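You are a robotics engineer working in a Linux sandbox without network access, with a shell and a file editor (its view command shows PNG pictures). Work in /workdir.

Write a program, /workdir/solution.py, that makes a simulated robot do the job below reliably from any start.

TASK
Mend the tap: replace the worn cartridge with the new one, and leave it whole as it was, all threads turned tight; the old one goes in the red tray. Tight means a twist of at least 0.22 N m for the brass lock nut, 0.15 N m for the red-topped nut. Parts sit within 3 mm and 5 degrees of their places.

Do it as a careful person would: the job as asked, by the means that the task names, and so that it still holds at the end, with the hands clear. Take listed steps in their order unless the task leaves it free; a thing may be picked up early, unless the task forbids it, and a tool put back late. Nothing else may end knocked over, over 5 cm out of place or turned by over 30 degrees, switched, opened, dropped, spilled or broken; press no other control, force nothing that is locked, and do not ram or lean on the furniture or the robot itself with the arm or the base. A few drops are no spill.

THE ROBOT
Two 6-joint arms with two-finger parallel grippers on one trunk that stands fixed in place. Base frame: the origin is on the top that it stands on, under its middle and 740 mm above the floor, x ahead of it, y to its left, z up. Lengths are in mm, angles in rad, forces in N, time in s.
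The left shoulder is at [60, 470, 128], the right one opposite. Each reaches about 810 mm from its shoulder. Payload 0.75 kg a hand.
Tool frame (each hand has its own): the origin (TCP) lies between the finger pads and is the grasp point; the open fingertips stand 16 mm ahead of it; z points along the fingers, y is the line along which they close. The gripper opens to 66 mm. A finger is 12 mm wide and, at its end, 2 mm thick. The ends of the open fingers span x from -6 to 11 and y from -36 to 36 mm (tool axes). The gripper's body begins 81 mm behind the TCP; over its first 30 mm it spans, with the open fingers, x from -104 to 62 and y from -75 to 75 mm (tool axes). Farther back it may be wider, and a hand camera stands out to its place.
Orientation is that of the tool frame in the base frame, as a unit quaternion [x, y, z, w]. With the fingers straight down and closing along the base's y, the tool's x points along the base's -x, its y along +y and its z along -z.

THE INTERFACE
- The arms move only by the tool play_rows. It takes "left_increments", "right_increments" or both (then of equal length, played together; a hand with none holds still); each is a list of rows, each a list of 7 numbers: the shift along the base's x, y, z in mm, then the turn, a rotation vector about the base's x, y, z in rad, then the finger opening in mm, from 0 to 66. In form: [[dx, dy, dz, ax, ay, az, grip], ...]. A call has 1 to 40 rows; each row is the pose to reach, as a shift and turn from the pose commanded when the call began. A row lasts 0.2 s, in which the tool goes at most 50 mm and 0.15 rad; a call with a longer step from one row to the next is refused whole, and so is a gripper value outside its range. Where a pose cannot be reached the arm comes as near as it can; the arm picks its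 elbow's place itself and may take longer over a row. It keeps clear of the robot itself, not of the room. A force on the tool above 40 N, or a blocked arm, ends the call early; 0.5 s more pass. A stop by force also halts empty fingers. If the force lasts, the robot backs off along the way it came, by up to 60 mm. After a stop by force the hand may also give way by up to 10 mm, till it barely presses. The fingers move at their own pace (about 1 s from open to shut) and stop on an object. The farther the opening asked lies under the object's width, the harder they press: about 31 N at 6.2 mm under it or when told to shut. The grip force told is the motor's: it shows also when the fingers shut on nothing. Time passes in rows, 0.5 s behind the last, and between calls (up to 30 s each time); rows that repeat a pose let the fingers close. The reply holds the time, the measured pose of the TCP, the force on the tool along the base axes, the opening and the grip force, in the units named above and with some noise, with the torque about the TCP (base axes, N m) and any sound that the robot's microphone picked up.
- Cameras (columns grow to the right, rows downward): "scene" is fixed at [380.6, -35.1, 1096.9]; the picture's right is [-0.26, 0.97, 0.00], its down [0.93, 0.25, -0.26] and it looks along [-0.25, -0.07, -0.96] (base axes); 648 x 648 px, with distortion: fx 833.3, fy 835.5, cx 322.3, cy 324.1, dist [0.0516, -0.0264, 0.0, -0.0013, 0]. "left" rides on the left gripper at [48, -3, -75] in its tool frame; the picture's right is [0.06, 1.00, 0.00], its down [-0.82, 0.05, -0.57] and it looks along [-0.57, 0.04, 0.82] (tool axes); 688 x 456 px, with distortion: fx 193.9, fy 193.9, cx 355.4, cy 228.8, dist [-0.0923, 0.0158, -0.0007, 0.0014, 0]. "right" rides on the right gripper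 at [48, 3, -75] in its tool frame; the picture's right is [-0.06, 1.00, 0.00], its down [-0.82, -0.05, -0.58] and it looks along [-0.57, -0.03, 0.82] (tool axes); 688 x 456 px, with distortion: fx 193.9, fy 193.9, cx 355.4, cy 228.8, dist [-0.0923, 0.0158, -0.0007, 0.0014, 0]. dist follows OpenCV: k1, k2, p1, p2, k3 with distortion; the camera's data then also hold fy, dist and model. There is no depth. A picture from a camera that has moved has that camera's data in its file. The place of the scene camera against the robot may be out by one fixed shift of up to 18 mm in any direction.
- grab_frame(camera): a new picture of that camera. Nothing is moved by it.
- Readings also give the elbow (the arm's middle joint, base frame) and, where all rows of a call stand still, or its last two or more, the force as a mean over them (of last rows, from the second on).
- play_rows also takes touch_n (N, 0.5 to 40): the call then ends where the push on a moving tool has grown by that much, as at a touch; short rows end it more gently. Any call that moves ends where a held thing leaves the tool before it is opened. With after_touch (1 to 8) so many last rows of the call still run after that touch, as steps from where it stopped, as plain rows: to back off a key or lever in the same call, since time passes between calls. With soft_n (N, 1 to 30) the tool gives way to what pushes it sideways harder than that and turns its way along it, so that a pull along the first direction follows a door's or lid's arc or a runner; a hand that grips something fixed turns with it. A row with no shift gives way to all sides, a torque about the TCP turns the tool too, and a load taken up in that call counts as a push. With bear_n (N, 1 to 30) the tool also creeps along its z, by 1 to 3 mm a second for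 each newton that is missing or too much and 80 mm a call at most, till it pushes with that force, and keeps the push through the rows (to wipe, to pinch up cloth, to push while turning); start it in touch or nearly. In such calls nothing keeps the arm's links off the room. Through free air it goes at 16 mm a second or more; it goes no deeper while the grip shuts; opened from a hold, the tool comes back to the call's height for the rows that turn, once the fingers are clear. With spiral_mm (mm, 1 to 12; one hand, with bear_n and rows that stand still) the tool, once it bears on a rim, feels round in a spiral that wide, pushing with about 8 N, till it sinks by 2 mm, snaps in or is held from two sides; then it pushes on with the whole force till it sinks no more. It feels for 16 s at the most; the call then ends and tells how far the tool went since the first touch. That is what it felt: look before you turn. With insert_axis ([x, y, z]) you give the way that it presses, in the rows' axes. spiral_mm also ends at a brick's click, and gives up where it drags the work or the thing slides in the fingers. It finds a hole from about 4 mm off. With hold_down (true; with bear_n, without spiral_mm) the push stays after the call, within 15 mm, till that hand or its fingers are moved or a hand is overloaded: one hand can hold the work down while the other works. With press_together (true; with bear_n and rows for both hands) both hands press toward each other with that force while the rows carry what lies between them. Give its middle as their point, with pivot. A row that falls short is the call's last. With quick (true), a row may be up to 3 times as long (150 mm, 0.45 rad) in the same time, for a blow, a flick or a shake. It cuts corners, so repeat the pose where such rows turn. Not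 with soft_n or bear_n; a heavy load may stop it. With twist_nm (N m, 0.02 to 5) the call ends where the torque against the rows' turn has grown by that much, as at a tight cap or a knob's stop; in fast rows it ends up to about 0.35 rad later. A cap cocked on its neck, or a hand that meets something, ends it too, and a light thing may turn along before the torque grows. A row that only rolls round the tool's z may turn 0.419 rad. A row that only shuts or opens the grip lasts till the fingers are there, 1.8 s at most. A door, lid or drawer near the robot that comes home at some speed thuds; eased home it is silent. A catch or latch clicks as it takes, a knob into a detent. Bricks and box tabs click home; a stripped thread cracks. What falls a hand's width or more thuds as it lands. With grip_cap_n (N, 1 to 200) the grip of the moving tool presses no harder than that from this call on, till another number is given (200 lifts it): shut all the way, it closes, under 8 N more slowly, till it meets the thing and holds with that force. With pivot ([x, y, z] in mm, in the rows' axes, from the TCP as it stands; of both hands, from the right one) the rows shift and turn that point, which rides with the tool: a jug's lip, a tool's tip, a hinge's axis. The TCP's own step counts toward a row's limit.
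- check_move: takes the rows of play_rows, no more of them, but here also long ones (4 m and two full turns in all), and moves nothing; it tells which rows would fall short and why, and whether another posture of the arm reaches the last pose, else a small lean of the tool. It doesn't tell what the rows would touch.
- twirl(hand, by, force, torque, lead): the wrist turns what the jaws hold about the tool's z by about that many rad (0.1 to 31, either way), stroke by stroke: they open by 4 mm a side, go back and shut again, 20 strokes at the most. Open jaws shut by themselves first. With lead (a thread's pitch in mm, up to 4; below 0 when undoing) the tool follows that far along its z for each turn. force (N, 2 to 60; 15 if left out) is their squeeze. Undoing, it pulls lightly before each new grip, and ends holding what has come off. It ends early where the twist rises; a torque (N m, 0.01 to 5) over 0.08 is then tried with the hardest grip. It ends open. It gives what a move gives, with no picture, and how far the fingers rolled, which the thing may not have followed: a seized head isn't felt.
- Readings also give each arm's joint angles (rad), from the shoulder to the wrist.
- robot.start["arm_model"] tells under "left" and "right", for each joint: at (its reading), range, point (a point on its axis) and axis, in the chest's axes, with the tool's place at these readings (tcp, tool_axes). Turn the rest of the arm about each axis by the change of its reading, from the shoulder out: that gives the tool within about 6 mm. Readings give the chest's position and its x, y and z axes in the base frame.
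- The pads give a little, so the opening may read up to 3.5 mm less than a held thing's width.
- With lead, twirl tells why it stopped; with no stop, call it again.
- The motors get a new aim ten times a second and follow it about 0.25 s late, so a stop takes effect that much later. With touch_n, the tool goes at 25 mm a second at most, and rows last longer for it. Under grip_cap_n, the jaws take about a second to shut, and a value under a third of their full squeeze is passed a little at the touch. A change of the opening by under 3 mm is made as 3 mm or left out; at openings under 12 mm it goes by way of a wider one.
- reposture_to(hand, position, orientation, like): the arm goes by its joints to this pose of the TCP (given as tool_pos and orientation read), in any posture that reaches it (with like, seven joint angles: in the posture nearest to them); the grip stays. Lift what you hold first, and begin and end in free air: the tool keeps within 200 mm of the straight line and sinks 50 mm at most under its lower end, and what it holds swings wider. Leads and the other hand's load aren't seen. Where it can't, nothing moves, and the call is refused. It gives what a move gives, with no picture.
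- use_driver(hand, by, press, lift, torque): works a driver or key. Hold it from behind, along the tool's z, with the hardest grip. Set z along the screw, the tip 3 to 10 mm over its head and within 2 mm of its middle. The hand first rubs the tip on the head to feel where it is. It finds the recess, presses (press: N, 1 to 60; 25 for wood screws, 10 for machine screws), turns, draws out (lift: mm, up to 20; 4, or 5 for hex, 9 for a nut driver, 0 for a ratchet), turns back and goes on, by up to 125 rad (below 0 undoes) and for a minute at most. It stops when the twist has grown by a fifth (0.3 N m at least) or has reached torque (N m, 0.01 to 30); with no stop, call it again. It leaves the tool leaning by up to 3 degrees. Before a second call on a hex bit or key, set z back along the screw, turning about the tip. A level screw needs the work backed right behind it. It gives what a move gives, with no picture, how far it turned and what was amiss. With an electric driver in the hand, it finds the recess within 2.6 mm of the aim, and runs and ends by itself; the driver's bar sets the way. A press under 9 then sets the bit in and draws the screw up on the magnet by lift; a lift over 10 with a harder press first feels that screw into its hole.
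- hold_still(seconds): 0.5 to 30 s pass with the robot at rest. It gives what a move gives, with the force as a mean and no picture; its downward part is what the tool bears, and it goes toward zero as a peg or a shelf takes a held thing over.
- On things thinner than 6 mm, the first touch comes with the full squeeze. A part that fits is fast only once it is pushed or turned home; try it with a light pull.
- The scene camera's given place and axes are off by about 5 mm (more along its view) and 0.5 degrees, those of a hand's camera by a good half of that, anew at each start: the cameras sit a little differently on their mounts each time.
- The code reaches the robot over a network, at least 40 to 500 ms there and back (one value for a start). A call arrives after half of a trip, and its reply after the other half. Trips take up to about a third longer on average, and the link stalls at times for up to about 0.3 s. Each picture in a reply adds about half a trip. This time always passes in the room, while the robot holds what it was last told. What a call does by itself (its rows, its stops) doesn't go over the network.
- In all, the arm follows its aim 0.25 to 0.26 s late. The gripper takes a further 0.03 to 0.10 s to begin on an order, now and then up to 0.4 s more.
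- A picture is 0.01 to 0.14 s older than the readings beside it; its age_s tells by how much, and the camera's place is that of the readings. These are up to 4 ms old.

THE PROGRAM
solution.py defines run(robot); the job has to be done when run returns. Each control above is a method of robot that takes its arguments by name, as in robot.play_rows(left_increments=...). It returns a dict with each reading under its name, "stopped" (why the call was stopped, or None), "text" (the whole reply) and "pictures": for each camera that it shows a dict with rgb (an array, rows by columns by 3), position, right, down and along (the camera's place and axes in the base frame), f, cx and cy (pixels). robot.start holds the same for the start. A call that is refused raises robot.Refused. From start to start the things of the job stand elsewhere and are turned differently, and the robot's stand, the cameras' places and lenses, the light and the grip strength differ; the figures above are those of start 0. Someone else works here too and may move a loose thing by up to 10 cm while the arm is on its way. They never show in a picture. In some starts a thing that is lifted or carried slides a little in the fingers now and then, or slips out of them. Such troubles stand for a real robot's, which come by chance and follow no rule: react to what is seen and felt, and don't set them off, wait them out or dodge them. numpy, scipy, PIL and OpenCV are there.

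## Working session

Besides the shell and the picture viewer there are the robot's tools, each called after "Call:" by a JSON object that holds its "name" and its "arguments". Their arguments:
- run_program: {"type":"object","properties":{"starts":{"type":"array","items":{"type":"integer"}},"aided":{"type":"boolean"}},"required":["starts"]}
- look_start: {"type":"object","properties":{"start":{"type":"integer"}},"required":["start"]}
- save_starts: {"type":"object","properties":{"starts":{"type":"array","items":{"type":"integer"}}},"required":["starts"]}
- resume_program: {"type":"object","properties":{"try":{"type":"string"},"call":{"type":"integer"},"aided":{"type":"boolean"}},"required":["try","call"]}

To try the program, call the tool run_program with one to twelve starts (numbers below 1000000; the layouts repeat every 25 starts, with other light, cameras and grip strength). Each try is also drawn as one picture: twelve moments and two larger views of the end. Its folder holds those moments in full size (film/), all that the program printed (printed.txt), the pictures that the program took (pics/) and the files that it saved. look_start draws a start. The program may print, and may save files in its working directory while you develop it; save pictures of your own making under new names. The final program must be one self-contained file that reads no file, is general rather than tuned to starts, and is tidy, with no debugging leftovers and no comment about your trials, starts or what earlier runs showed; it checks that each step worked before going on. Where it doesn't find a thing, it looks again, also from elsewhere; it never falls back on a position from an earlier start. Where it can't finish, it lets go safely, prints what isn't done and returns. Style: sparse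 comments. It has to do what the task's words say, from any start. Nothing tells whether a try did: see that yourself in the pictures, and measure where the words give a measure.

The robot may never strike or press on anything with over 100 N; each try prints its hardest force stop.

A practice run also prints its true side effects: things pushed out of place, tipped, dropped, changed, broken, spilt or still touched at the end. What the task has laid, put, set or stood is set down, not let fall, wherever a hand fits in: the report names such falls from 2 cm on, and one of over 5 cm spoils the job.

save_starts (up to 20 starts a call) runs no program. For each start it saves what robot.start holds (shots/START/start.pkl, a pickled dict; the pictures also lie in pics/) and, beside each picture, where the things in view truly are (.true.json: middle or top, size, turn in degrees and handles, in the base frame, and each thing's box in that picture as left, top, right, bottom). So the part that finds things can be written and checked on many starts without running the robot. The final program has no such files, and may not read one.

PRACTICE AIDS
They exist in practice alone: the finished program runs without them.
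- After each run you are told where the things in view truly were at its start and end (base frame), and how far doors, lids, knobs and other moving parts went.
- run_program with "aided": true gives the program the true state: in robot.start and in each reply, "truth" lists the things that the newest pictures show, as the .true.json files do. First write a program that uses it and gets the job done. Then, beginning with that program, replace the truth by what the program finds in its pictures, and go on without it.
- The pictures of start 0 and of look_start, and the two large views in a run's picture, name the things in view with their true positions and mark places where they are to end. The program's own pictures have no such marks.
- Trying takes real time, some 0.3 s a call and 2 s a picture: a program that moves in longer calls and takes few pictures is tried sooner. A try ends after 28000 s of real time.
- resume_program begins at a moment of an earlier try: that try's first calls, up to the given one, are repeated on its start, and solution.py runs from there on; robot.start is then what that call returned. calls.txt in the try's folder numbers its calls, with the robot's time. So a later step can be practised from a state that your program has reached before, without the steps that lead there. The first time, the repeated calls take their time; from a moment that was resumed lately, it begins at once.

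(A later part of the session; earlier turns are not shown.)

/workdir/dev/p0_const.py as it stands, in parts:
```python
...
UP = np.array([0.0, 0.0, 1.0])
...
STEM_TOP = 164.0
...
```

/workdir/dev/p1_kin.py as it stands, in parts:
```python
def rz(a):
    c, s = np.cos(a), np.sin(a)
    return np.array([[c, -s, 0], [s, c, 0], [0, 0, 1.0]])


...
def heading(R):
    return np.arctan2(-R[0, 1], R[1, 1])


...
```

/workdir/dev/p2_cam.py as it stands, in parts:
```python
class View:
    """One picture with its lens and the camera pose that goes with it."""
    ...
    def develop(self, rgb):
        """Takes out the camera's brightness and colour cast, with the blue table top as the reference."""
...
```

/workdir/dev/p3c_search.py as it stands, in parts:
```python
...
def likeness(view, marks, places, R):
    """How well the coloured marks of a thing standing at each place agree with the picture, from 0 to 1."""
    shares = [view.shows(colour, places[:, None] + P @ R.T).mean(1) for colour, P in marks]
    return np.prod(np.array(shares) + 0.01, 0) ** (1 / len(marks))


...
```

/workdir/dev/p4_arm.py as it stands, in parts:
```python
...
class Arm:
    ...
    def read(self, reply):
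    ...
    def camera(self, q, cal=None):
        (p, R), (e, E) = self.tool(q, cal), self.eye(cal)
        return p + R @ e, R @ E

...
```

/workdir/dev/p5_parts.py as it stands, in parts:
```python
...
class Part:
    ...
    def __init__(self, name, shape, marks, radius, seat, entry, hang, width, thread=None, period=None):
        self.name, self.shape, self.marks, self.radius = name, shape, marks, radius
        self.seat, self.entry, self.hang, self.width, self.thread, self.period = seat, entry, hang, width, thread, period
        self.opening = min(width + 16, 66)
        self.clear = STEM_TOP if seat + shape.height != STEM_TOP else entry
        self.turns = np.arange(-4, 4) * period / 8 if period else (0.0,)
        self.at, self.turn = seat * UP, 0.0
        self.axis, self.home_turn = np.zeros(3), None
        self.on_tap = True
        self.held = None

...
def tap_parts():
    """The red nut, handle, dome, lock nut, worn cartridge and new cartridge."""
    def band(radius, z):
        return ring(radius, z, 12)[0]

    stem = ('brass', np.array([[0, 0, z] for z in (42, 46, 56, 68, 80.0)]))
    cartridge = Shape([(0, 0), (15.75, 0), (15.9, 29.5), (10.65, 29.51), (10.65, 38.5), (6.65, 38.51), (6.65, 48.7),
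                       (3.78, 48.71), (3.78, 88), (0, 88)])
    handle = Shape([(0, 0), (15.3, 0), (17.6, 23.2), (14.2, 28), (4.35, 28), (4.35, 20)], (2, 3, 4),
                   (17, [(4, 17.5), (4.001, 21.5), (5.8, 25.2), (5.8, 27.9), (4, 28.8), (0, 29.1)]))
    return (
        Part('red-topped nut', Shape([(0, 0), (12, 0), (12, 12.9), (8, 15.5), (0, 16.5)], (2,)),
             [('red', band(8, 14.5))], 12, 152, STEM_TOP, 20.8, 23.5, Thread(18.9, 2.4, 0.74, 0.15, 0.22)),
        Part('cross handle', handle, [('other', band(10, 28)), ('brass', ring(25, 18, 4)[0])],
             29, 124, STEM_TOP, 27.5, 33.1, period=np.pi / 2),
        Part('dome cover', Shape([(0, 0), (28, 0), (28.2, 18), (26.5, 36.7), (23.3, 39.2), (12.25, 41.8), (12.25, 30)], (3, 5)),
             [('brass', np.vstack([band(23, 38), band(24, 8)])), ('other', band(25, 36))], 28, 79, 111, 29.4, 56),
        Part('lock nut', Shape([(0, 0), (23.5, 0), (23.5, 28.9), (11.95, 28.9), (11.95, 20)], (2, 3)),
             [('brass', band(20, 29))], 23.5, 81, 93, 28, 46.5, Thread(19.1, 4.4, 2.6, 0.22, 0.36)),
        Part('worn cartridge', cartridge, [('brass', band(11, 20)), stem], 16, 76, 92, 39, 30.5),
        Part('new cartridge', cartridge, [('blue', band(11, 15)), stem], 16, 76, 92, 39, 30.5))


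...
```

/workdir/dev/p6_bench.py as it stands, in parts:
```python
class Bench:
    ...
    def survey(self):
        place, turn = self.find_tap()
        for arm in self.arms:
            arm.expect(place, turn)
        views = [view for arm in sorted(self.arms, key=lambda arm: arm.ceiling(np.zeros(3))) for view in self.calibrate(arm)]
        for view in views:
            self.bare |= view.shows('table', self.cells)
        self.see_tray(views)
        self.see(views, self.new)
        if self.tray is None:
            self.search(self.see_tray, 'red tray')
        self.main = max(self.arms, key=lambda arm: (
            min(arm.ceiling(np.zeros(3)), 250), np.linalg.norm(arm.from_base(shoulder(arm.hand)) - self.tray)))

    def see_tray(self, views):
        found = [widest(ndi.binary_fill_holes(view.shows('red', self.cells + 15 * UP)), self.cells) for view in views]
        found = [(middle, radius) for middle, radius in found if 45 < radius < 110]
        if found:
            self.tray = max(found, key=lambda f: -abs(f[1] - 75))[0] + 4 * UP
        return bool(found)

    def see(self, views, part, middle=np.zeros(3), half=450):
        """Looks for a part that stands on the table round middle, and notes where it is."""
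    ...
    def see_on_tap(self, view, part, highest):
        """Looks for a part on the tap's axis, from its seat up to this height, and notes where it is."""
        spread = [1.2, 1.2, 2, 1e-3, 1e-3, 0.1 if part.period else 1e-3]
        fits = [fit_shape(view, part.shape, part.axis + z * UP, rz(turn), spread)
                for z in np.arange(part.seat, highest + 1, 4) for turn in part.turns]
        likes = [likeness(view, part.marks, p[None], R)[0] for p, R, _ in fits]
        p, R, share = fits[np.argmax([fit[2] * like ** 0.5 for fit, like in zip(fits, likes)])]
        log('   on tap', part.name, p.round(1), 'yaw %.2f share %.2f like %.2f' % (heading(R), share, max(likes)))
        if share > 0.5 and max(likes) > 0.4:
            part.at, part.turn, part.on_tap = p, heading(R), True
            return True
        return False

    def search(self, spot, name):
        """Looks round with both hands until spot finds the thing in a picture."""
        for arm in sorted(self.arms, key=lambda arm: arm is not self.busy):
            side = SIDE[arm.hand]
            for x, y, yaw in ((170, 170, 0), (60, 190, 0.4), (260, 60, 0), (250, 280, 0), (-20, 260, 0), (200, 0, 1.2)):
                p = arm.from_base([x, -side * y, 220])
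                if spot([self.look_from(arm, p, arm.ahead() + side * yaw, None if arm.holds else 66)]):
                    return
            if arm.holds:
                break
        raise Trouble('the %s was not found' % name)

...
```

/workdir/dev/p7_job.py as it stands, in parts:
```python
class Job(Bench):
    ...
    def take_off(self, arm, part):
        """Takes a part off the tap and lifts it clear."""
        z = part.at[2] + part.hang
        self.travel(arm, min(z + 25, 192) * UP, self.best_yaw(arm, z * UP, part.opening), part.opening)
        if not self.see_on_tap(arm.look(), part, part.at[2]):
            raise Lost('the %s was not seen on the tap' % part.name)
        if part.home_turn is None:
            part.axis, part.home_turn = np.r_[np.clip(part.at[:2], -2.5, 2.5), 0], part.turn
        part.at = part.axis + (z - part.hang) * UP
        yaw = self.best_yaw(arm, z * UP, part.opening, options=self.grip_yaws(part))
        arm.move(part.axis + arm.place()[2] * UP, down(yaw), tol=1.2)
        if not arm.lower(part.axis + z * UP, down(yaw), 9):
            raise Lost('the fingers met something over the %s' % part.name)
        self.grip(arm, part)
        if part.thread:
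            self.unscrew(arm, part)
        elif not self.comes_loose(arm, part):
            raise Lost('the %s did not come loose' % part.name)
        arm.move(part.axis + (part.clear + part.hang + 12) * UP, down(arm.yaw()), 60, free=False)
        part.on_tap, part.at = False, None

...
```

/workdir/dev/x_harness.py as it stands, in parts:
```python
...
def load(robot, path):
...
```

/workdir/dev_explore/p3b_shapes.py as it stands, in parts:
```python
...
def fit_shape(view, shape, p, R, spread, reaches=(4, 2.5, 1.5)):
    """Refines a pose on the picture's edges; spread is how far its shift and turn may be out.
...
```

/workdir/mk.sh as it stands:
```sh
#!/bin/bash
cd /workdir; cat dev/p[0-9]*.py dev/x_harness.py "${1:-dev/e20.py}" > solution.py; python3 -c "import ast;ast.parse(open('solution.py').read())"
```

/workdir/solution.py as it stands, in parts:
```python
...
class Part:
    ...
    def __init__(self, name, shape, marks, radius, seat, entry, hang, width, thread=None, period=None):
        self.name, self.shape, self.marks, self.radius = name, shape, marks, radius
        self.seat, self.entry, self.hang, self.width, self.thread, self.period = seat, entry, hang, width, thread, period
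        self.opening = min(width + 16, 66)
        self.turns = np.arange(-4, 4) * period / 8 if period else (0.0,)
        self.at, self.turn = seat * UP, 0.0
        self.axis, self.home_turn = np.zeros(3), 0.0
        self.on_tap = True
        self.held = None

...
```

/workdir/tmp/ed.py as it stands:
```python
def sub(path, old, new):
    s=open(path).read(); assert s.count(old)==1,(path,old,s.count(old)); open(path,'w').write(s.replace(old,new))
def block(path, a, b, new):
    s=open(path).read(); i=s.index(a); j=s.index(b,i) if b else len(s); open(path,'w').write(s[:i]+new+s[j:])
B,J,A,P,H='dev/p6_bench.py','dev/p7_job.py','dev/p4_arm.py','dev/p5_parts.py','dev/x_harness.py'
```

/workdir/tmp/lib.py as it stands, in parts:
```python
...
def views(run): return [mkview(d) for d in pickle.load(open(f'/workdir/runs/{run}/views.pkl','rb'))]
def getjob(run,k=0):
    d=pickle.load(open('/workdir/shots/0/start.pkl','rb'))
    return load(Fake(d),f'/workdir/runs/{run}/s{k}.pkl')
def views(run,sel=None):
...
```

```bash
cd /workdir && sed -n 40,112p runs/029_start19/log.txt | grep -v "^     fit" | cut -c1-190; for r in runs/029_*; do echo $r $(grep LOOK $r/log.txt | tail -1 | grep -o "('cross han[^)]*)\|('gold dome[^)]*)"); done
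```

```text
==== 0 strip red-topped nut
#41 t=95 l move<travel<take_off         p=[ -0.1  -1.3 202.8] tilt=[-0.1  0. ] yaw=0.01 open=39.1 gf=0 F=[-2.3  9.  -4. ] Mz=0.12 dev=[-6  4 -7  0  1 -8]  
#42 t=97 l move<travel<take_off         p=[ -0.1  -0.9 194.5] tilt=[-0.1 -0.1] yaw=0.01 open=39.1 gf=0 F=[ 0.1 -6.5  2.9] Mz=0.12 dev=[-5 -8 12 -2 -5 -7]  
#43 LOOK strip red-topped nut take_off<fetch<strip [('new cartr', [163.0, -29.0, 44.0], -68.0, 0), ('cross han', [115.0, 100.0, 138.0], 90.0, 0), ('gold dome', [115.0, 100.0, 99.0], 90.0, 0)
#44 t=99 l move<take_off<fetch          p=[  0.3   0.6 194.4] tilt=[ 0.2 -0.3] yaw=0.01 open=39.1 gf=0 F=[  0.9 -10.6   2.2] Mz=0.04 dev=[ -4 -10   4   0   3  -6]  
#45 t=100 l lower<take_off<fetch         p=[  1.7  -0.  183.2] tilt=[-0.1 -0.3] yaw=0.00 open=39.1 gf=0 F=[-1.6 -1.7  4. ] Mz=0.09 dev=[-1 11  1 -1  6  4]  
#46 t=102 l lower<take_off<fetch         p=[  0.4   0.4 171.4] tilt=[-0.  -0.3] yaw=0.00 open=39.1 gf=0 F=[ 0.7 -0.3  3.9] Mz=-0.11 dev=[ 7 11 -3 -3 10 13]  
#47 t=104 l fingers<grip<take_off        p=[  0.    1.3 169.8] tilt=[0.1 0.4] yaw=0.00 open=23.7 gf=33 F=[1.3 1.7 3.3] Mz=-0.11 dev=[ 5  6 -2  1  2  8]  
#48 t=106 l roll<unscrew<take_off        p=[ -0.2  -0.6 169.7] tilt=[ 0.1 -0.2] yaw=1.40 open=23.2 gf=33 F=[ 0.4 -2.8  1.9] Mz=-0.14 dev=[ 3  7 -3  1 13 11]  
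#49 t=107 l slack<release<regrip         p=[ -0.2  -0.5 169.7] tilt=[ 0.1 -0.1] yaw=1.40 open=23.2 gf=33 F=[-0.9 -4.9  3.5] Mz=0.12 dev=[ 1 -3  0 -1 -2 -1]  
#50 t=109 l fingers<release<regrip       p=[ -0.2  -1.3 169.8] tilt=[ 0.  -0.4] yaw=1.40 open=37.3 gf=0 F=[ 0.1 -5.6  1.6] Mz=0.07 dev=[ 1 -2 -1 -2  4  1]  
#51 t=112 l roll<regrip<unscrew          p=[ -1.   -0.  168.8] tilt=[ 0.2 -0.1] yaw=-1.80 open=37.3 gf=0 F=[ 0.  -1.3 -0.1] Mz=0.11 dev=[-2 -2 -3  0  1 -7]  
#52 t=113 l settle<regrip<unscrew        p=[ -0.4   1.1 172.6] tilt=[ 0.1 -0.1] yaw=-1.80 open=37.3 gf=0 F=[-1.2  0.1 -5.5] Mz=0.05 dev=[ -7 -11 -13   1   4  -2]  
#53 t=115 l fingers<grip<regrip          p=[ -0.3   0.8 175. ] tilt=[ 0.2 -0.5] yaw=-1.80 open=23.5 gf=33 F=[-0.8 -4.1 -1.4] Mz=0.08 dev=[ -7  -6 -11   1   5   0]  
#54 t=118 l roll<unscrew<take_off        p=[  0.2   2.1 175.5] tilt=[ 0.1 -0.1] yaw=1.40 open=23.2 gf=33 F=[-2.1  4.2  0.6] Mz=-0.16 dev=[-4 -6 -9  0 -4 13]  
#55 t=119 l slack<release<regrip         p=[  0.2   2.1 175.5] tilt=[ 0.1 -0.2] yaw=1.41 open=23.2 gf=33 F=[ 0.  -6.2  3.3] Mz=0.11 dev=[-1 -1 -2  1  2 -7]  
#56 t=121 l fingers<release<regrip       p=[ -0.2   1.5 175.4] tilt=[ 0.1 -0.3] yaw=1.40 open=37.3 gf=0 F=[ 0.2 -4.6  1.5] Mz=0.13 dev=[-1 -2 -1 -1  3 -1]  
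#57 t=124 l roll<regrip<unscrew          p=[ -0.1   2.6 175.6] tilt=[ 0.1 -0.1] yaw=-1.80 open=37.3 gf=0 F=[-0.5 -1.4 -0.8] Mz=0.13 dev=[-2 -2 -2  0 -1 -6]  
#58 t=125 l settle<regrip<unscrew        p=[  0.2   0.4 173.1] tilt=[ 0.  -0.1] yaw=-1.80 open=37.3 gf=0 F=[-1.7  8.4 -2.2] Mz=0.06 dev=[-4  8 -9  1  0 -4]  
#59 t=127 l fingers<grip<regrip          p=[ -0.3   0.2 173.2] tilt=[-0.1 -0.1] yaw=-1.80 open=23.5 gf=33 F=[-2.   7.8 -0.5] Mz=0.08 dev=[-4  7 -8 -2 -1 -3]  
#60 t=130 l roll<unscrew<take_off        p=[  0.2   2.3 173.2] tilt=[-0.1  0.5] yaw=1.41 open=23.5 gf=33 F=[-1.8  9.6 -0.1] Mz=-0.12 dev=[ -3   6  -7   1 -13   1]  
#61 t=131 l slack<release<regrip         p=[  0.2   2.3 173.2] tilt=[0.  0.6] yaw=1.41 open=23.5 gf=33 F=[ 0.6 -4.9  1.6] Mz=-0.06 dev=[-1 -3  0  2 -1 -1]  
#62 t=133 l fingers<release<regrip       p=[  0.9   1.7 173.2] tilt=[0.3 0.4] yaw=1.41 open=37.5 gf=0 F=[ 1.  -4.7  0.6] Mz=-0.08 dev=[-1 -2 -1  5  4 -2]  
#63 t=136 l roll<regrip<unscrew          p=[ -0.9   2.9 173.3] tilt=[-0.4  0.5] yaw=-1.80 open=37.5 gf=0 F=[-1.1  2.5 -1.2] Mz=0.10 dev=[-2  0 -3 -2 -1  0]  
#64 t=137 l settle<regrip<unscrew        p=[ -0.8   0.3 173.4] tilt=[-0.   0.3] yaw=-1.79 open=37.5 gf=0 F=[-0.3  9.2 -2.7] Mz=-0.06 dev=[ 4  6 -6  0 -5  2]  
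#65 t=139 l fingers<grip<regrip          p=[ -0.3  -0.5 173.6] tilt=[0.1 0.1] yaw=-1.79 open=23.7 gf=33 F=[ 0.4  6.  -0.5] Mz=-0.11 dev=[ 3  5 -5  2 -2  0]  
#66 t=142 l roll<unscrew<take_off        p=[  0.5   2.8 174.1] tilt=[0.2 1.1] yaw=1.41 open=23.5 gf=33 F=[ 0.1 13.8  0.4] Mz=-0.08 dev=[  5   5  -3   5 -21   7]  
#67 t=143 l slack<release<regrip         p=[  0.4   2.7 174.2] tilt=[0.1 1.2] yaw=1.41 open=23.5 gf=32 F=[-0.5  8.3 -5.3] Mz=0.05 dev=[ 0 -4  1 -1 -2 -1]  
#68 t=145 l fingers<release<regrip       p=[  0.2   2.6 174.4] tilt=[-0.   1.2] yaw=1.41 open=37.5 gf=0 F=[-1.2  5.6 -4.2] Mz=0.06 dev=[ 1 -4  2 -4 -3  1]  
#69 t=148 l roll<regrip<unscrew          p=[  1.2   2.3 174.6] tilt=[0.5 1. ] yaw=-1.79 open=37.5 gf=0 F=[ 0.3 -4.4  0.4] Mz=0.13 dev=[-1 -4  1  2  0 -8]  
#70 t=150 l settle<regrip<unscrew        p=[ -0.3   0.4 173.4] tilt=[-0.  -0.1] yaw=-1.80 open=37.5 gf=0 F=[  0.6 -10.1   1.9] Mz=0.08 dev=[ -5 -11   7   1  -1  -3]  
#71 t=151 l fingers<grip<regrip          p=[ -0.2   0.4 173.4] tilt=[-0.2 -0.2] yaw=-1.80 open=23.7 gf=32 F=[ 0.1 -8.4  0.4] Mz=0.08 dev=[ -3 -10   5  -3   1  -3]  
#72 t=154 l roll<unscrew<take_off        p=[  0.1   2.2 173.8] tilt=[-0.1  0.1] yaw=1.40 open=23.7 gf=33 F=[ 0.6 -2.7  0. ] Mz=-0.14 dev=[-3 -6  2  0 -4  7]  
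#73 t=155 l slack<release<regrip         p=[  0.1   2.2 173.8] tilt=[-0.1  0.1] yaw=1.40 open=23.7 gf=34 F=[ 0.9 -4.6 -0.1] Mz=-0.03 dev=[ 0 -2 -1  0  0  0]  
#74 t=157 l fingers<release<regrip       p=[  0.7   2.3 173.9] tilt=[0.1 0. ] yaw=1.40 open=37.5 gf=0 F=[ 1.  -4.1 -0.3] Mz=-0.05 dev=[ 0 -2 -1  3  0  2]  
#75 t=160 l roll<regrip<unscrew          p=[ -0.3   2.9 174. ] tilt=[-0.2  0.3] yaw=-1.79 open=37.5 gf=0 F=[-0.6  3.1 -2. ] Mz=0.15 dev=[-1 -1 -2 -1 -2 -7]  
#76 t=162 l settle<regrip<unscrew        p=[  0.    0.6 173.4] tilt=[ 0.  -0.1] yaw=-1.80 open=37.5 gf=0 F=[-0.9  8.5 -2.6] Mz=0.12 dev=[  3   8 -10  -1   0  -4]  
#77 t=164 l fingers<grip<regrip          p=[ -0.2  -0.2 173.5] tilt=[ 0.  -0.3] yaw=-1.80 open=23.7 gf=33 F=[-0.4  7.  -0.5] Mz=0.14 dev=[ 3  7 -8 -1  2  0]  
#78 t=166 l roll<unscrew<take_off        p=[  0.3   2.6 174.2] tilt=[0.2 0.6] yaw=1.41 open=23.7 gf=33 F=[-1.3 15.5  0.3] Mz=-0.12 dev=[  2   6  -5   3 -16   5]  
#79 t=168 l slack<release<regrip         p=[  0.2   2.6 174.2] tilt=[0.3 0.7] yaw=1.41 open=23.7 gf=33 F=[ 0.8 -1.2 -0.2] Mz=-0.10 dev=[-1 -3  0  2 -1 -4]  
#80 t=169 l fingers<release<regrip       p=[ -0.1   2.5 174.4] tilt=[0.1 0.7] yaw=1.41 open=37.7 gf=0 F=[-0.3  2.1 -3.1] Mz=0.01 dev=[ 0 -3  1 -1 -3 -3]  
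#81 t=172 l roll<regrip<unscrew          p=[ -0.8   2.2 174.6] tilt=[0.1 0.5] yaw=-1.80 open=37.7 gf=0 F=[ 0.2  1.2 -2.3] Mz=0.12 dev=[ 0 -3 -2 -1  1 -5]  
#82 t=174 l settle<regrip<unscrew        p=[  0.7   1.8 171.4] tilt=[-0.1  0.4] yaw=-1.80 open=37.7 gf=0 F=[-1.1  0.3  1.9] Mz=-0.03 dev=[-4  5  3  1  0  0]  
#83 t=176 l settle<regrip<unscrew        p=[ -0.9  -0.3 174.7] tilt=[ 0.  -0.3] yaw=-1.79 open=37.7 gf=0 F=[ 1.6 -1.6 -3.7] Mz=-0.13 dev=[  5 -10  -7   0   0   5]  
#84 t=177 l settle<regrip<unscrew        p=[ -0.4   0.2 172.9] tilt=[-0.1  0. ] yaw=-1.79 open=37.7 gf=0 F=[-0.7 -1.5  3. ] Mz=0.11 dev=[-5  5  7 -2  2 -6]  
#85 t=179 l fingers<grip<regrip          p=[ -0.1   0.4 172.7] tilt=[-0.1  0. ] yaw=-1.80 open=23.7 gf=33 F=[-1.  -2.5  4.3] Mz=0.10 dev=[-4  6  6 -2  2 -4]  
#86 t=182 l roll<unscrew<take_off        p=[  0.4   1.9 173. ] tilt=[-0.2  0.3] yaw=1.40 open=23.7 gf=33 F=[ 0.  -1.1  9.4] Mz=-0.13 dev=[-2  7  5 -2 -3 12]  
#87 t=183 l slack<release<regrip         p=[  0.4   1.9 173. ] tilt=[-0.2  0.3] yaw=1.40 open=23.7 gf=33 F=[-0.3 -2.9  3.6] Mz=0.12 dev=[ 0 -2 -1  0  0  0]  
#88 t=185 l fingers<release<regrip       p=[ -0.1   0.7 172.9] tilt=[-0.3  0.1] yaw=1.40 open=37.7 gf=0 F=[-0.6 -3.   1.7] Mz=0.09 dev=[-1 -4  0 -2  4  0]  
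#89 t=188 l roll<regrip<unscrew          p=[  0.4   2.2 172.8] tilt=[-0.2  0.3] yaw=-1.80 open=37.7 gf=0 F=[-0.6  1.7 -2.1] Mz=0.08 dev=[-1 -2 -4  0  2 -3]  
#90 t=189 l settle<regrip<unscrew        p=[  0.5   0.4 172.3] tilt=[0.1 0. ] yaw=-1.80 open=37.7 gf=0 F=[-0.4  9.  -2.3] Mz=-0.09 dev=[ 5  7 -9  0  0  7]  
#91 t=191 l fingers<grip<regrip          p=[ -0.2  -0.4 172.9] tilt=[-0.  -0.1] yaw=-1.80 open=23.7 gf=33 F=[-0.3  7.8 -0.8] Mz=-0.06 dev=[ 4  6 -6 -2 -1  7]  
#92 t=194 l roll<unscrew<take_off        p=[  0.3   2.3 172.8] tilt=[0.  0.8] yaw=1.40 open=23.7 gf=33 F=[0.6 4.  5.7] Mz=-0.12 dev=[  5   5  -5   1 -15   9]  
#93 t=196 l comes_loose<unscrew<take_off p=[  0.    2.1 181. ] tilt=[0.1 0.9] yaw=1.41 open=23.7 gf=33 F=[ 0.7  0.4 -5.3] Mz=-0.05 dev=[  3 -13  -7   3  -1  -4]  
#94 t=198 l move<take_off<fetch          p=[  1.2   1.2 197. ] tilt=[-0. -0.] yaw=1.41 open=23.7 gf=33 F=[-1.3  0.1 -5.5] Mz=0.12 dev=[ -2  -9 -11   1   2  -1]  
#95 t=200 l move<travel<look_from        p=[-111.1   58.4  197.6] tilt=[-0.  -0.2] yaw=1.01 open=23.7 gf=33 F=[-1.5 -8.4  1.7] Mz=0.10 dev=[  3 -11   7   0   1  -5]  
#96 t=202 l move<travel<look_from        p=[-112.2   58.9  173.8] tilt=[-0.1 -0.1] yaw=1.00 open=23.7 gf=33 F=[ 0.3 -1.5  3.2] Mz=0.04 dev=[ 3  4  6  0  1 -1]  
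#97 LOOK strip red-topped nut look_from<set_aside<strip [('new cartr', [163.0, -29.0, 44.0], -68.0, 0), ('cross han', [115.0, 100.0, 138.0], -17.0, 0), ('gold dome', [115.0, 100.0, 99.0], 90
#98 t=204 l move<travel<set_down         p=[-131.5   31.9  171.9] tilt=[0.  0.3] yaw=1.00 open=23.7 gf=33 F=[ 2.6  7.3 -3.1] Mz=-0.12 dev=[  2   4 -10  -1   2   5]  
runs/029_start0 ('cross han', [115.0, -49.0, 138.0], 90.0, 0) ('gold dome', [115.0, -50.0, 99.0], 90.0, 0)
runs/029_start1 ('cross han', [23.0, -122.0, 14.0], 83.0, 0) ('gold dome', [153.0, -153.0, 20.0], 118.0, 0)
runs/029_start13 ('cross han', [52.0, 186.0, 14.0], 45.0, 0) ('gold dome', [251.0, 155.0, 165.0], 170.0, 0)
runs/029_start18 ('cross han', [124.0, -51.0, 14.0], -17.0, 0) ('gold dome', [-76.0, 297.0, 20.0], 1.0, 0)
runs/029_start19 ('cross han', [13.0, 205.0, 14.0], -45.0, 0) ('gold dome', [244.0, 18.0, 20.0], 172.0, 0)
runs/029_start2 ('cross han', [115.0, 0.0, 138.0], 90.0, 0) ('gold dome', [115.0, 0.0, 99.0], 91.0, 0)
runs/029_start21 ('cross han', [16.0, -209.0, 14.0], 134.0, 0) ('gold dome', [177.0, -238.0, 20.0], 148.0, 0)
runs/029_start22 ('cross han', [115.0, 50.0, 138.0], 90.0, 0) ('gold dome', [115.0, 50.0, 99.0], 91.0, 0)
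runs/029_start24 ('cross han', [227.0, 2.0, 14.0], 84.0, 0) ('gold dome', [6.0, -198.0, 20.0], 73.0, 0)
runs/029_start5 ('cross han', [115.0, -100.0, 138.0], 90.0, 0) ('gold dome', [115.0, -100.0, 99.0], 91.0, 0)
runs/029_start6 ('cross han', [115.0, 49.0, 138.0], 91.0, 0) ('gold dome', [115.0, 50.0, 99.0], 91.0, 0)
runs/029_start7 ('cross han', [115.0, -100.0, 138.0], 90.0, 0) ('gold dome', [115.0, -100.0, 99.0], 90.0, 0)
```

```bash
cd /workdir && cat > tmp/c2.py <<'E'
exec(open('/workdir/tmp/lib.py').read())
S=pickle.load(open('/workdir/tmp/set.pkl','rb'))
def mk(d):
    v=View.__new__(View); v.__dict__.update(d); v.develop(np.array(Image.open(d['file']).convert('RGB')).astype(np.float32)); return v
part=tap_parts()[1]
for d in S:
    k=d['k']
    if k>1 or not d['where'].startswith(('take_off<','fit<carry')): continue
    v=mk(d)
    for reaches in ((4,2.5,1.5),(6,4,2.5,1.5,1.5)):
        fits=[fit_shape(v,part.shape,part.seat*UP,rz(t),[1.2,1.2,2,1e-3,1e-3,0.1],reaches) for t in part.turns]
        likes=[likeness(v,part.marks,p[None],R)[0] for p,R,_ in fits]
        print(d['run'][4:],k,d['where'][:4],' '.join('%5.2f:%.2f/%.1f'%(heading(R),s,l) for (p,R,s),l in zip(fits,likes)))
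E
python3 tmp/c2.py
```

```text
start0 0 take -0.78:0.41/0.7 -0.62:0.41/0.7 -0.40:0.42/0.5 -0.22:0.42/0.7 -0.01:0.48/0.9  0.22:0.42/0.7  0.42:0.40/0.5  0.53:0.40/0.7
start0 0 take -0.75:0.39/0.7 -0.49:0.44/0.5 -0.41:0.42/0.5 -0.22:0.41/0.7 -0.01:0.47/1.0  0.19:0.41/1.0  0.47:0.42/0.7  0.48:0.42/0.7
start0 1 take -0.80:0.48/0.7 -0.57:0.48/0.5 -0.45:0.53/0.5 -0.20:0.52/1.0 -0.00:0.61/1.0  0.19:0.51/1.0  0.42:0.49/0.5  0.61:0.49/0.7
start0 1 take -0.79:0.47/0.7 -0.47:0.54/0.5 -0.45:0.53/0.5 -0.19:0.52/1.0 -0.00:0.62/1.0  0.12:0.50/1.0  0.43:0.49/0.5  0.44:0.52/0.5
start0 1 fit< -0.85:0.53/0.5 -0.58:0.55/0.5 -0.44:0.57/0.5 -0.22:0.60/1.0 -0.01:0.66/1.0  0.20:0.58/1.0  0.44:0.53/0.5  0.56:0.51/0.5
start0 1 fit< -0.86:0.51/0.5 -0.58:0.54/0.5 -0.44:0.57/0.5 -0.22:0.59/1.0 -0.01:0.66/1.0  0.21:0.58/0.9  0.44:0.52/0.5  0.56:0.51/0.5
start0 0 fit< -0.82:0.46/0.5 -0.59:0.46/0.5 -0.47:0.50/0.5 -0.22:0.47/0.7 -0.01:0.59/1.0  0.21:0.52/0.9  0.39:0.50/0.7  0.55:0.49/0.7
start0 0 fit< -0.82:0.47/0.5 -0.48:0.47/0.5 -0.47:0.48/0.5 -0.22:0.48/0.7 -0.01:0.59/1.0  0.21:0.53/0.9  0.39:0.50/0.7  0.55:0.47/0.7
start1 0 take -0.78:0.51/0.7 -0.63:0.47/0.7 -0.42:0.47/0.5 -0.20:0.47/0.9 -0.01:0.57/0.7  0.15:0.48/0.9  0.43:0.46/0.7  0.61:0.46/0.7
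start1 0 take -0.76:0.52/0.7 -0.62:0.44/0.7 -0.42:0.48/0.5 -0.22:0.51/0.7 -0.00:0.57/0.7  0.12:0.48/1.0  0.46:0.50/0.7  0.58:0.44/0.7
start1 1 take -0.79:0.55/0.7 -0.52:0.53/0.5 -0.45:0.59/0.5 -0.19:0.59/1.0 -0.00:0.62/0.9  0.17:0.54/1.0  0.44:0.58/0.5  0.56:0.53/0.7
start1 1 take -0.81:0.53/0.7 -0.46:0.62/0.5 -0.44:0.61/0.5 -0.19:0.60/1.0  0.00:0.64/0.9  0.17:0.55/1.0  0.44:0.59/0.5  0.48:0.59/0.7
start13 0 take -0.75:0.46/0.7 -0.57:0.45/0.7 -0.43:0.44/0.5 -0.20:0.46/0.9  0.02:0.55/0.9  0.22:0.46/0.7  0.41:0.46/0.5  0.60:0.44/0.5
start13 0 take -0.76:0.47/0.7 -0.58:0.47/0.7 -0.46:0.44/0.5 -0.21:0.46/0.9  0.03:0.54/0.9  0.22:0.46/0.7  0.41:0.44/0.5  0.58:0.44/0.5
start13 1 take -0.79:0.49/0.7 -0.59:0.50/0.7 -0.41:0.47/0.5 -0.19:0.53/1.0 -0.01:0.59/0.9  0.18:0.51/1.0  0.41:0.48/0.5  0.58:0.50/0.5
start13 1 take -0.79:0.50/0.7 -0.48:0.50/0.5 -0.46:0.52/0.5 -0.19:0.53/1.0 -0.01:0.62/0.9  0.27:0.51/0.7  0.41:0.47/0.5  0.49:0.52/0.5
start18 0 take -0.75:0.43/0.7 -0.59:0.43/0.7 -0.39:0.46/0.5 -0.22:0.47/0.7  0.00:0.54/1.0  0.22:0.49/0.7  0.42:0.44/0.5  0.64:0.45/0.5
start18 0 take -0.71:0.43/0.7 -0.48:0.46/0.5 -0.47:0.48/0.5 -0.22:0.47/0.7  0.00:0.55/1.0  0.22:0.48/0.7  0.46:0.45/0.5  0.52:0.46/0.5
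start18 1 take -0.78:0.42/0.7 -0.59:0.43/0.7 -0.42:0.45/0.5 -0.20:0.48/1.0  0.01:0.53/1.0  0.19:0.44/1.0  0.43:0.45/0.5  0.60:0.44/0.5
start18 1 take -0.77:0.40/0.7 -0.46:0.47/0.5 -0.42:0.43/0.5 -0.19:0.48/1.0  0.00:0.53/1.0  0.26:0.42/0.7  0.42:0.44/0.5  0.56:0.41/0.5
start19 0 take -0.74:0.44/0.7 -0.54:0.43/0.7 -0.45:0.42/0.5 -0.21:0.44/0.7 -0.00:0.52/0.9  0.23:0.42/0.7  0.41:0.43/0.5  0.62:0.42/0.5
start19 0 take -0.74:0.43/0.7 -0.49:0.45/0.7 -0.45:0.42/0.5 -0.21:0.45/0.7 -0.00:0.54/0.9  0.23:0.42/0.7  0.42:0.44/0.5  0.62:0.43/0.5
start19 1 take -0.76:0.52/0.7 -0.59:0.52/0.7 -0.30:0.64/1.0 -0.21:0.54/1.0 -0.03:0.52/0.5  0.14:0.47/0.5  0.40:0.48/0.5  0.59:0.49/0.5
start19 1 take -0.76:0.52/0.7 -0.59:0.52/0.7 -0.30:0.62/1.0 -0.30:0.64/1.0 -0.07:0.55/0.7  0.15:0.49/0.5  0.40:0.47/0.5  0.59:0.50/0.5
start2 0 take -0.81:0.51/0.7 -0.60:0.51/0.5 -0.44:0.50/0.5 -0.20:0.47/1.0 -0.00:0.56/0.9  0.20:0.48/1.0  0.46:0.49/0.7  0.57:0.50/0.7
start2 0 take -0.81:0.51/0.7 -0.60:0.50/0.5 -0.45:0.53/0.5 -0.23:0.53/0.7  0.00:0.58/0.9  0.12:0.51/1.0  0.44:0.50/0.7  0.49:0.51/0.7
start2 1 take -0.77:0.52/0.7 -0.55:0.51/0.5 -0.43:0.55/0.5 -0.19:0.57/1.0 -0.01:0.63/0.9  0.17:0.57/1.0  0.45:0.57/0.7  0.59:0.53/0.7
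start2 1 take -0.78:0.53/0.7 -0.49:0.54/0.5 -0.42:0.57/0.5 -0.19:0.57/1.0 -0.02:0.65/0.9  0.13:0.58/1.0  0.44:0.56/0.7  0.48:0.61/0.7
start2 1 fit< -0.76:0.58/0.5 -0.61:0.59/0.5 -0.42:0.57/0.7 -0.23:0.62/0.9 -0.01:0.72/1.0  0.20:0.63/0.9  0.41:0.60/0.5  0.57:0.61/0.5
start2 1 fit< -0.77:0.59/0.5 -0.48:0.62/0.5 -0.46:0.61/0.5 -0.22:0.63/1.0 -0.01:0.75/0.9  0.21:0.63/0.9  0.41:0.61/0.5  0.56:0.60/0.5
start21 0 take -0.79:0.43/0.7 -0.61:0.46/0.7 -0.41:0.47/0.5 -0.22:0.51/0.7 -0.00:0.54/1.0  0.21:0.51/0.9  0.42:0.49/0.5  0.56:0.46/0.7
start21 0 take -0.77:0.44/0.7 -0.48:0.48/0.5 -0.47:0.47/0.5 -0.22:0.51/0.7  0.00:0.55/1.0  0.12:0.49/1.0  0.45:0.53/0.7  0.58:0.47/0.7
start21 1 take -0.75:0.51/0.7 -0.59:0.57/0.5 -0.40:0.53/0.5 -0.20:0.52/1.0  0.01:0.65/1.0  0.19:0.57/1.0  0.38:0.55/0.5  0.59:0.54/0.7
start21 1 take -0.76:0.52/0.7 -0.58:0.56/0.5 -0.40:0.53/0.5 -0.20:0.56/1.0  0.01:0.67/1.0  0.19:0.57/1.0  0.43:0.58/0.5  0.44:0.57/0.5
start22 0 take -0.81:0.44/0.7 -0.57:0.46/0.7 -0.44:0.44/0.5 -0.22:0.46/0.7 -0.01:0.53/0.9  0.21:0.45/0.9  0.40:0.46/0.5  0.58:0.49/0.7
start22 0 take -0.80:0.46/0.7 -0.49:0.47/0.5 -0.48:0.47/0.5 -0.22:0.47/0.9 -0.01:0.53/0.9  0.19:0.46/1.0  0.45:0.47/0.5  0.58:0.49/0.7
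start22 1 take -0.77:0.53/0.7 -0.61:0.52/0.7 -0.45:0.56/0.5 -0.21:0.57/1.0 -0.00:0.67/1.0  0.20:0.53/1.0  0.42:0.53/0.5  0.57:0.51/0.5
start22 1 take -0.76:0.52/0.7 -0.63:0.53/0.7 -0.44:0.55/0.5 -0.21:0.55/1.0 -0.00:0.66/1.0  0.25:0.56/0.7  0.44:0.54/0.5  0.45:0.52/0.5
start22 1 fit< -0.83:0.60/0.5 -0.59:0.64/0.5 -0.42:0.63/0.5 -0.21:0.68/0.9  0.01:0.70/1.0  0.21:0.64/0.9  0.38:0.56/0.5  0.66:0.61/0.5
start22 1 fit< -0.90:0.60/0.5 -0.58:0.61/0.5 -0.44:0.63/0.5 -0.21:0.67/0.9  0.01:0.70/1.0  0.21:0.63/0.9  0.45:0.64/0.5  0.66:0.59/0.5
start22 0 fit< -0.74:0.45/0.5 -0.59:0.44/0.5 -0.41:0.43/0.5 -0.22:0.46/0.7 -0.01:0.50/0.9  0.21:0.47/0.9  0.43:0.47/0.7  0.59:0.41/0.7
start22 0 fit< -0.74:0.46/0.5 -0.59:0.47/0.5 -0.41:0.46/0.5 -0.22:0.49/0.7 -0.00:0.52/0.9  0.22:0.50/0.9  0.42:0.46/0.7  0.56:0.46/0.7
start24 0 take -0.79:0.45/0.7 -0.63:0.49/0.5 -0.39:0.50/0.5 -0.22:0.47/0.9 -0.00:0.53/0.9  0.21:0.48/0.9  0.38:0.50/0.5  0.50:0.47/0.7
start24 0 take -0.70:0.49/0.7 -0.57:0.46/0.5 -0.39:0.51/0.5 -0.22:0.48/0.9 -0.00:0.53/0.9  0.21:0.49/0.9  0.44:0.46/0.7  0.45:0.46/0.7
start24 1 take -0.76:0.56/0.7 -0.62:0.57/0.5 -0.41:0.57/0.5 -0.20:0.56/1.0 -0.01:0.63/1.0  0.24:0.57/0.7  0.39:0.56/0.5  0.54:0.53/0.7
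start24 1 take -0.76:0.57/0.7 -0.62:0.56/0.5 -0.42:0.58/0.5 -0.19:0.58/1.0 -0.01:0.64/1.0  0.20:0.57/1.0  0.44:0.57/0.5  0.47:0.57/0.7
start5 0 take -0.79:0.44/0.7 -0.60:0.46/0.5 -0.41:0.46/0.5 -0.23:0.48/0.7 -0.01:0.52/0.9  0.20:0.48/1.0  0.41:0.47/0.5  0.59:0.46/0.7
start5 0 take -0.74:0.45/0.7 -0.60:0.46/0.5 -0.47:0.47/0.5 -0.21:0.47/0.9 -0.01:0.52/0.9  0.20:0.49/0.9  0.42:0.46/0.5  0.49:0.45/0.7
start5 1 take -0.77:0.55/0.7 -0.57:0.57/0.5 -0.43:0.61/0.5 -0.19:0.57/1.0  0.00:0.66/0.9  0.18:0.54/1.0  0.43:0.56/0.5  0.57:0.56/0.7
start5 1 take -0.77:0.55/0.7 -0.43:0.59/0.5 -0.43:0.61/0.5 -0.19:0.59/1.0  0.01:0.65/0.9  0.18:0.54/1.0  0.43:0.56/0.5  0.46:0.56/0.5
start5 1 fit< -0.80:0.61/0.5 -0.62:0.60/0.5 -0.42:0.61/0.5 -0.20:0.63/1.0 -0.00:0.75/1.0  0.21:0.65/1.0  0.39:0.58/0.5  0.57:0.62/0.5
start5 1 fit< -0.81:0.60/0.5 -0.53:0.59/0.5 -0.41:0.61/0.5 -0.15:0.64/1.0  0.02:0.70/1.0  0.21:0.66/1.0  0.45:0.59/0.5  0.57:0.61/0.5
start6 0 take -0.78:0.41/0.7 -0.61:0.40/0.7 -0.44:0.39/0.5 -0.21:0.45/0.9 -0.02:0.52/0.9  0.21:0.43/0.7  0.42:0.42/0.5  0.59:0.41/0.7
start6 0 take -0.77:0.41/0.7 -0.48:0.39/0.5 -0.44:0.38/0.5 -0.21:0.42/0.9 -0.02:0.52/1.0  0.10:0.41/1.0  0.45:0.41/0.5  0.47:0.42/0.5
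start6 1 take -0.78:0.48/0.7 -0.65:0.46/0.7 -0.45:0.52/0.5 -0.19:0.49/1.0  0.02:0.56/1.0  0.19:0.50/1.0  0.43:0.52/0.5  0.62:0.49/0.7
start6 1 take -0.78:0.49/0.7 -0.49:0.52/0.5 -0.44:0.51/0.5 -0.19:0.51/1.0  0.02:0.57/1.0  0.19:0.49/1.0  0.43:0.53/0.5  0.44:0.52/0.5
start6 1 fit< -0.74:0.59/0.5 -0.59:0.58/0.5 -0.44:0.62/0.5 -0.19:0.64/1.0  0.01:0.73/1.0  0.22:0.63/0.9  0.44:0.63/0.5  0.61:0.61/0.5
start6 1 fit< -0.75:0.57/0.5 -0.59:0.59/0.5 -0.44:0.61/0.5 -0.19:0.65/1.0  0.01:0.73/1.0  0.21:0.63/1.0  0.45:0.62/0.5  0.47:0.62/0.5
start6 0 fit< -0.77:0.42/0.7 -0.58:0.43/0.5 -0.47:0.43/0.5 -0.21:0.45/0.7 -0.00:0.53/0.9  0.21:0.49/1.0  0.45:0.43/0.7  0.55:0.46/0.7
start6 0 fit< -0.77:0.44/0.7 -0.58:0.44/0.5 -0.47:0.45/0.5 -0.21:0.44/0.7  0.00:0.54/0.9  0.21:0.49/1.0  0.45:0.43/0.7  0.48:0.46/0.7
start7 0 take -0.80:0.47/0.7 -0.62:0.45/0.5 -0.44:0.43/0.5 -0.20:0.49/0.7  0.00:0.54/0.7  0.19:0.49/1.0  0.36:0.49/0.5  0.56:0.45/0.7
start7 0 take -0.80:0.48/0.7 -0.62:0.45/0.5 -0.45:0.46/0.5 -0.22:0.48/0.7  0.01:0.55/0.7  0.20:0.48/1.0  0.45:0.47/0.7  0.56:0.45/0.7
start7 1 take -0.75:0.54/0.7 -0.49:0.53/0.5 -0.43:0.49/0.5 -0.20:0.50/1.0 -0.00:0.62/0.9  0.16:0.54/1.0  0.45:0.54/0.7  0.61:0.49/0.7
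start7 1 take -0.74:0.53/0.7 -0.48:0.54/0.5 -0.43:0.52/0.5 -0.20:0.50/1.0 -0.00:0.64/0.9  0.17:0.53/1.0  0.44:0.53/0.7  0.49:0.54/0.7
start7 1 fit< -0.72:0.61/0.5 -0.58:0.61/0.5 -0.44:0.64/0.1 -0.21:0.66/0.7  0.00:0.77/0.9  0.21:0.65/1.0  0.46:0.63/0.5  0.56:0.60/0.5
start7 1 fit< -0.73:0.59/0.5 -0.47:0.63/0.1 -0.44:0.66/0.1 -0.21:0.66/0.7  0.00:0.77/0.9  0.21:0.66/1.0  0.46:0.62/0.5  0.47:0.63/0.5
start7 0 fit< -0.81:0.42/0.5 -0.53:0.42/0.5 -0.45:0.46/0.5 -0.21:0.45/0.7 -0.01:0.57/1.0  0.22:0.48/0.9  0.45:0.46/0.7  0.58:0.43/0.5
start7 0 fit< -0.81:0.43/0.5 -0.53:0.42/0.5 -0.45:0.45/0.5 -0.21:0.45/0.7 -0.00:0.56/1.0  0.14:0.46/1.0  0.45:0.45/0.7  0.46:0.45/0.7
```

```bash
cd /workdir && cat > tmp/ed1.py <<'E'
exec(open('/workdir/tmp/ed.py').read())
block(B,"        likes = [likeness(view, part.marks, p[None], R)[0] for p, R, _ in fits]","    def search(",
'''        likes = [likeness(view, part.marks, p[None], R)[0] for p, R, _ in fits]
        like, (p, R, share) = max(zip(likes, fits), key=lambda f: f[1][2] * min(f[0], 0.7) ** 0.5)
        log('   on tap', part.name, p.round(1), 'yaw %.2f share %.2f like %.2f' % (heading(R), share, like))
        if share * like ** 0.5 < 0.39:
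            return False
        part.at, part.turn, part.on_tap = p, heading(R), True
        return True

''')
sub(B,'''        self.see_tray(views)
        self.see(views, self.new)
''','''        self.see_on_tap(views[-1], self.handle, self.handle.seat)
        self.handle.home_turn = self.handle.turn
        self.see_tray(views)
        self.see(views, self.new)
''')
sub(P,"self.axis, self.home_turn = np.zeros(3), None","self.axis, self.home_turn = np.zeros(3), 0.0")
sub(J,'''        if part.home_turn is None:
            part.axis, part.home_turn = np.r_[np.clip(part.at[:2], -2.5, 2.5), 0], part.turn
''','''        if part.held is None:
            part.axis = np.r_[np.clip(part.at[:2], -2.5, 2.5), 0]
''')
sub(P,"12, 152, STEM_TOP, 20.8, 23.5","12, 152, STEM_TOP, 21.8, 23.5")
E
python3 tmp/ed1.py && python3 tmp/b8.py && cat > tmp/c3.py <<'E'
exec(open('/workdir/tmp/lib.py').read())
def log(*a): print(*a)
for run in sorted(glob.glob('/workdir/runs/029_*')):
    run=run.split('/')[-1]
    vs=views(run,lambda d:d['label'].startswith('survey'))
    j=getjob(run); v=vs[-1]; a=[a for a in j.arms if a.hand==v.hand][0]; v.pose=a.camera(v.q)
    print(run,end=''); j.see_on_tap(v,j.handle,124)
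E
python3 tmp/c3.py
```

```text
(0, 'absent') 18 ok 0.0 share 0.25 0.41 like 0.01 0.01 dz -2.3 9.0 yaw 0.0
(0, 'fit<') 4 ok 4.0 share 0.73 0.83 like 0.93 0.93 dz -0.1 0.7 yaw 0.0
(0, 'take') 12 ok 12.0 share 0.68 0.85 like 0.76 1.01 dz -0.4 1.0 yaw 0.0
(1, 'absent') 18 ok 0.0 share 0.13 0.27 like 0.33 0.72 dz -1.5 9.2 yaw 0.82
(1, 'fit<') 6 ok 6.0 share 0.66 0.77 like 0.88 1.01 dz -0.8 -0.1 yaw 0.01
(1, 'take') 12 ok 12.0 share 0.53 0.67 like 0.88 1.01 dz -0.9 -0.3 yaw 0.3
(2, 'absent') 17 ok 0.0 share 0.23 0.42 like 0.53 0.8 dz -3.8 -0.2 yaw 0.0
(2, 'fit<') 6 ok 6.0 share 0.68 0.76 like 0.99 0.99 dz 0.0 1.0 yaw 0.0
(2, 'take') 12 ok 12.0 share 0.68 0.77 like 0.95 1.01 dz -0.3 0.9 yaw 0.0
(3, 'absent') 19 ok 0.0 share 0.2 0.33 like 0.18 0.43 dz -1.7 7.5 yaw 0.0
(3, 'fit<') 6 ok 6.0 share 0.75 0.9 like 1.01 1.01 dz -0.8 0.3 yaw 0.0
(3, 'take') 11 ok 11.0 share 0.6 0.77 like 1.01 1.01 dz -0.5 0.3 yaw 0.0
(4, 'take') 11 ok 11.0 share 0.46 0.63 like 0.97 1.01 dz -0.4 1.5 yaw 0.0
(5, 'fit<') 8 ok 8.0 share 0.61 0.73 like 0.83 0.88 dz -0.5 0.3 yaw 0.0
029_start0   on tap cross handle [  0.   -0.3 123.5] yaw 0.01 share 0.59 like 1.01
029_start1   on tap cross handle [  0.1  -0.3 123.8] yaw 0.01 share 0.60 like 1.01
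029_start13   on tap cross handle [  0.3   0.5 123.6] yaw -0.01 share 0.58 like 1.01
029_start18   on tap cross handle [ -0.1   0.4 123.7] yaw -0.00 share 0.60 like 1.01
029_start19   on tap cross handle [  0.    0.5 123.3] yaw -0.00 share 0.57 like 1.01
029_start2   on tap cross handle [ -0.1  -0.4 124. ] yaw 0.01 share 0.57 like 1.01
029_start21   on tap cross handle [ -0.1  -0.2 124.1] yaw 0.00 share 0.62 like 1.01
029_start22   on tap cross handle [  0.1   0.5 123.4] yaw -0.01 share 0.56 like 1.01
029_start24   on tap cross handle [ -0.   -0.3 124. ] yaw 0.01 share 0.62 like 1.01
029_start5   on tap cross handle [ -0.   -0.1 124.4] yaw -0.00 share 0.60 like 1.01
029_start6   on tap cross handle [ -0.1   0.2 125. ] yaw -0.22 share 0.58 like 0.72
029_start7   on tap cross handle [ -0.1  -0.4 123.8] yaw 0.00 share 0.62 like 1.01
```

```bash
cd /workdir && cat > tmp/ed1.py <<'E'
exec(open('/workdir/tmp/ed.py').read())
sub(B,'''        self.see_on_tap(views[-1], self.handle, self.handle.seat)
        self.handle.home_turn = self.handle.turn
''','''        turns = [self.handle.turn for view in views[-5:] if self.see_on_tap(view, self.handle, self.handle.seat)]
        self.handle.home_turn = np.median(turns or [0.0])
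''')
E
python3 tmp/ed1.py && cat > tmp/c3.py <<'E'
exec(open('/workdir/tmp/lib.py').read())
def log(*a): pass
for run in sorted(glob.glob('/workdir/runs/029_*')):
    run=run.split('/')[-1]
    vs=views(run,lambda d:d['label'].startswith('survey'))
    j=getjob(run); out=[]
    for v in vs[-5:]:
        a=[a for a in j.arms if a.hand==v.hand][0]; v.pose=a.camera(v.q)
        if j.see_on_tap(v,j.handle,124): out.append(j.handle.turn)
    print(run,np.array(out))
E
python3 tmp/c3.py; ./mk.sh
```

```text
029_start0 [-0.    0.    0.01]
029_start1 [ 0.19 -0.01 -0.    0.01]
029_start13 [-0.   -0.   -0.01]
029_start18 [-0.  0. -0.]
029_start19 [ 0. -0. -0.]
029_start2 [-0.01  0.    0.01]
029_start21 [-0.01  0.01  0.  ]
029_start22 [-0.01  0.   -0.01]
029_start24 [-0.    0.    0.01]
029_start5 [-0.01 -0.   -0.  ]
029_start6 [-0.36 -0.   -0.   -0.22]
029_start7 [-0.01  0.   -0.    0.  ]
```

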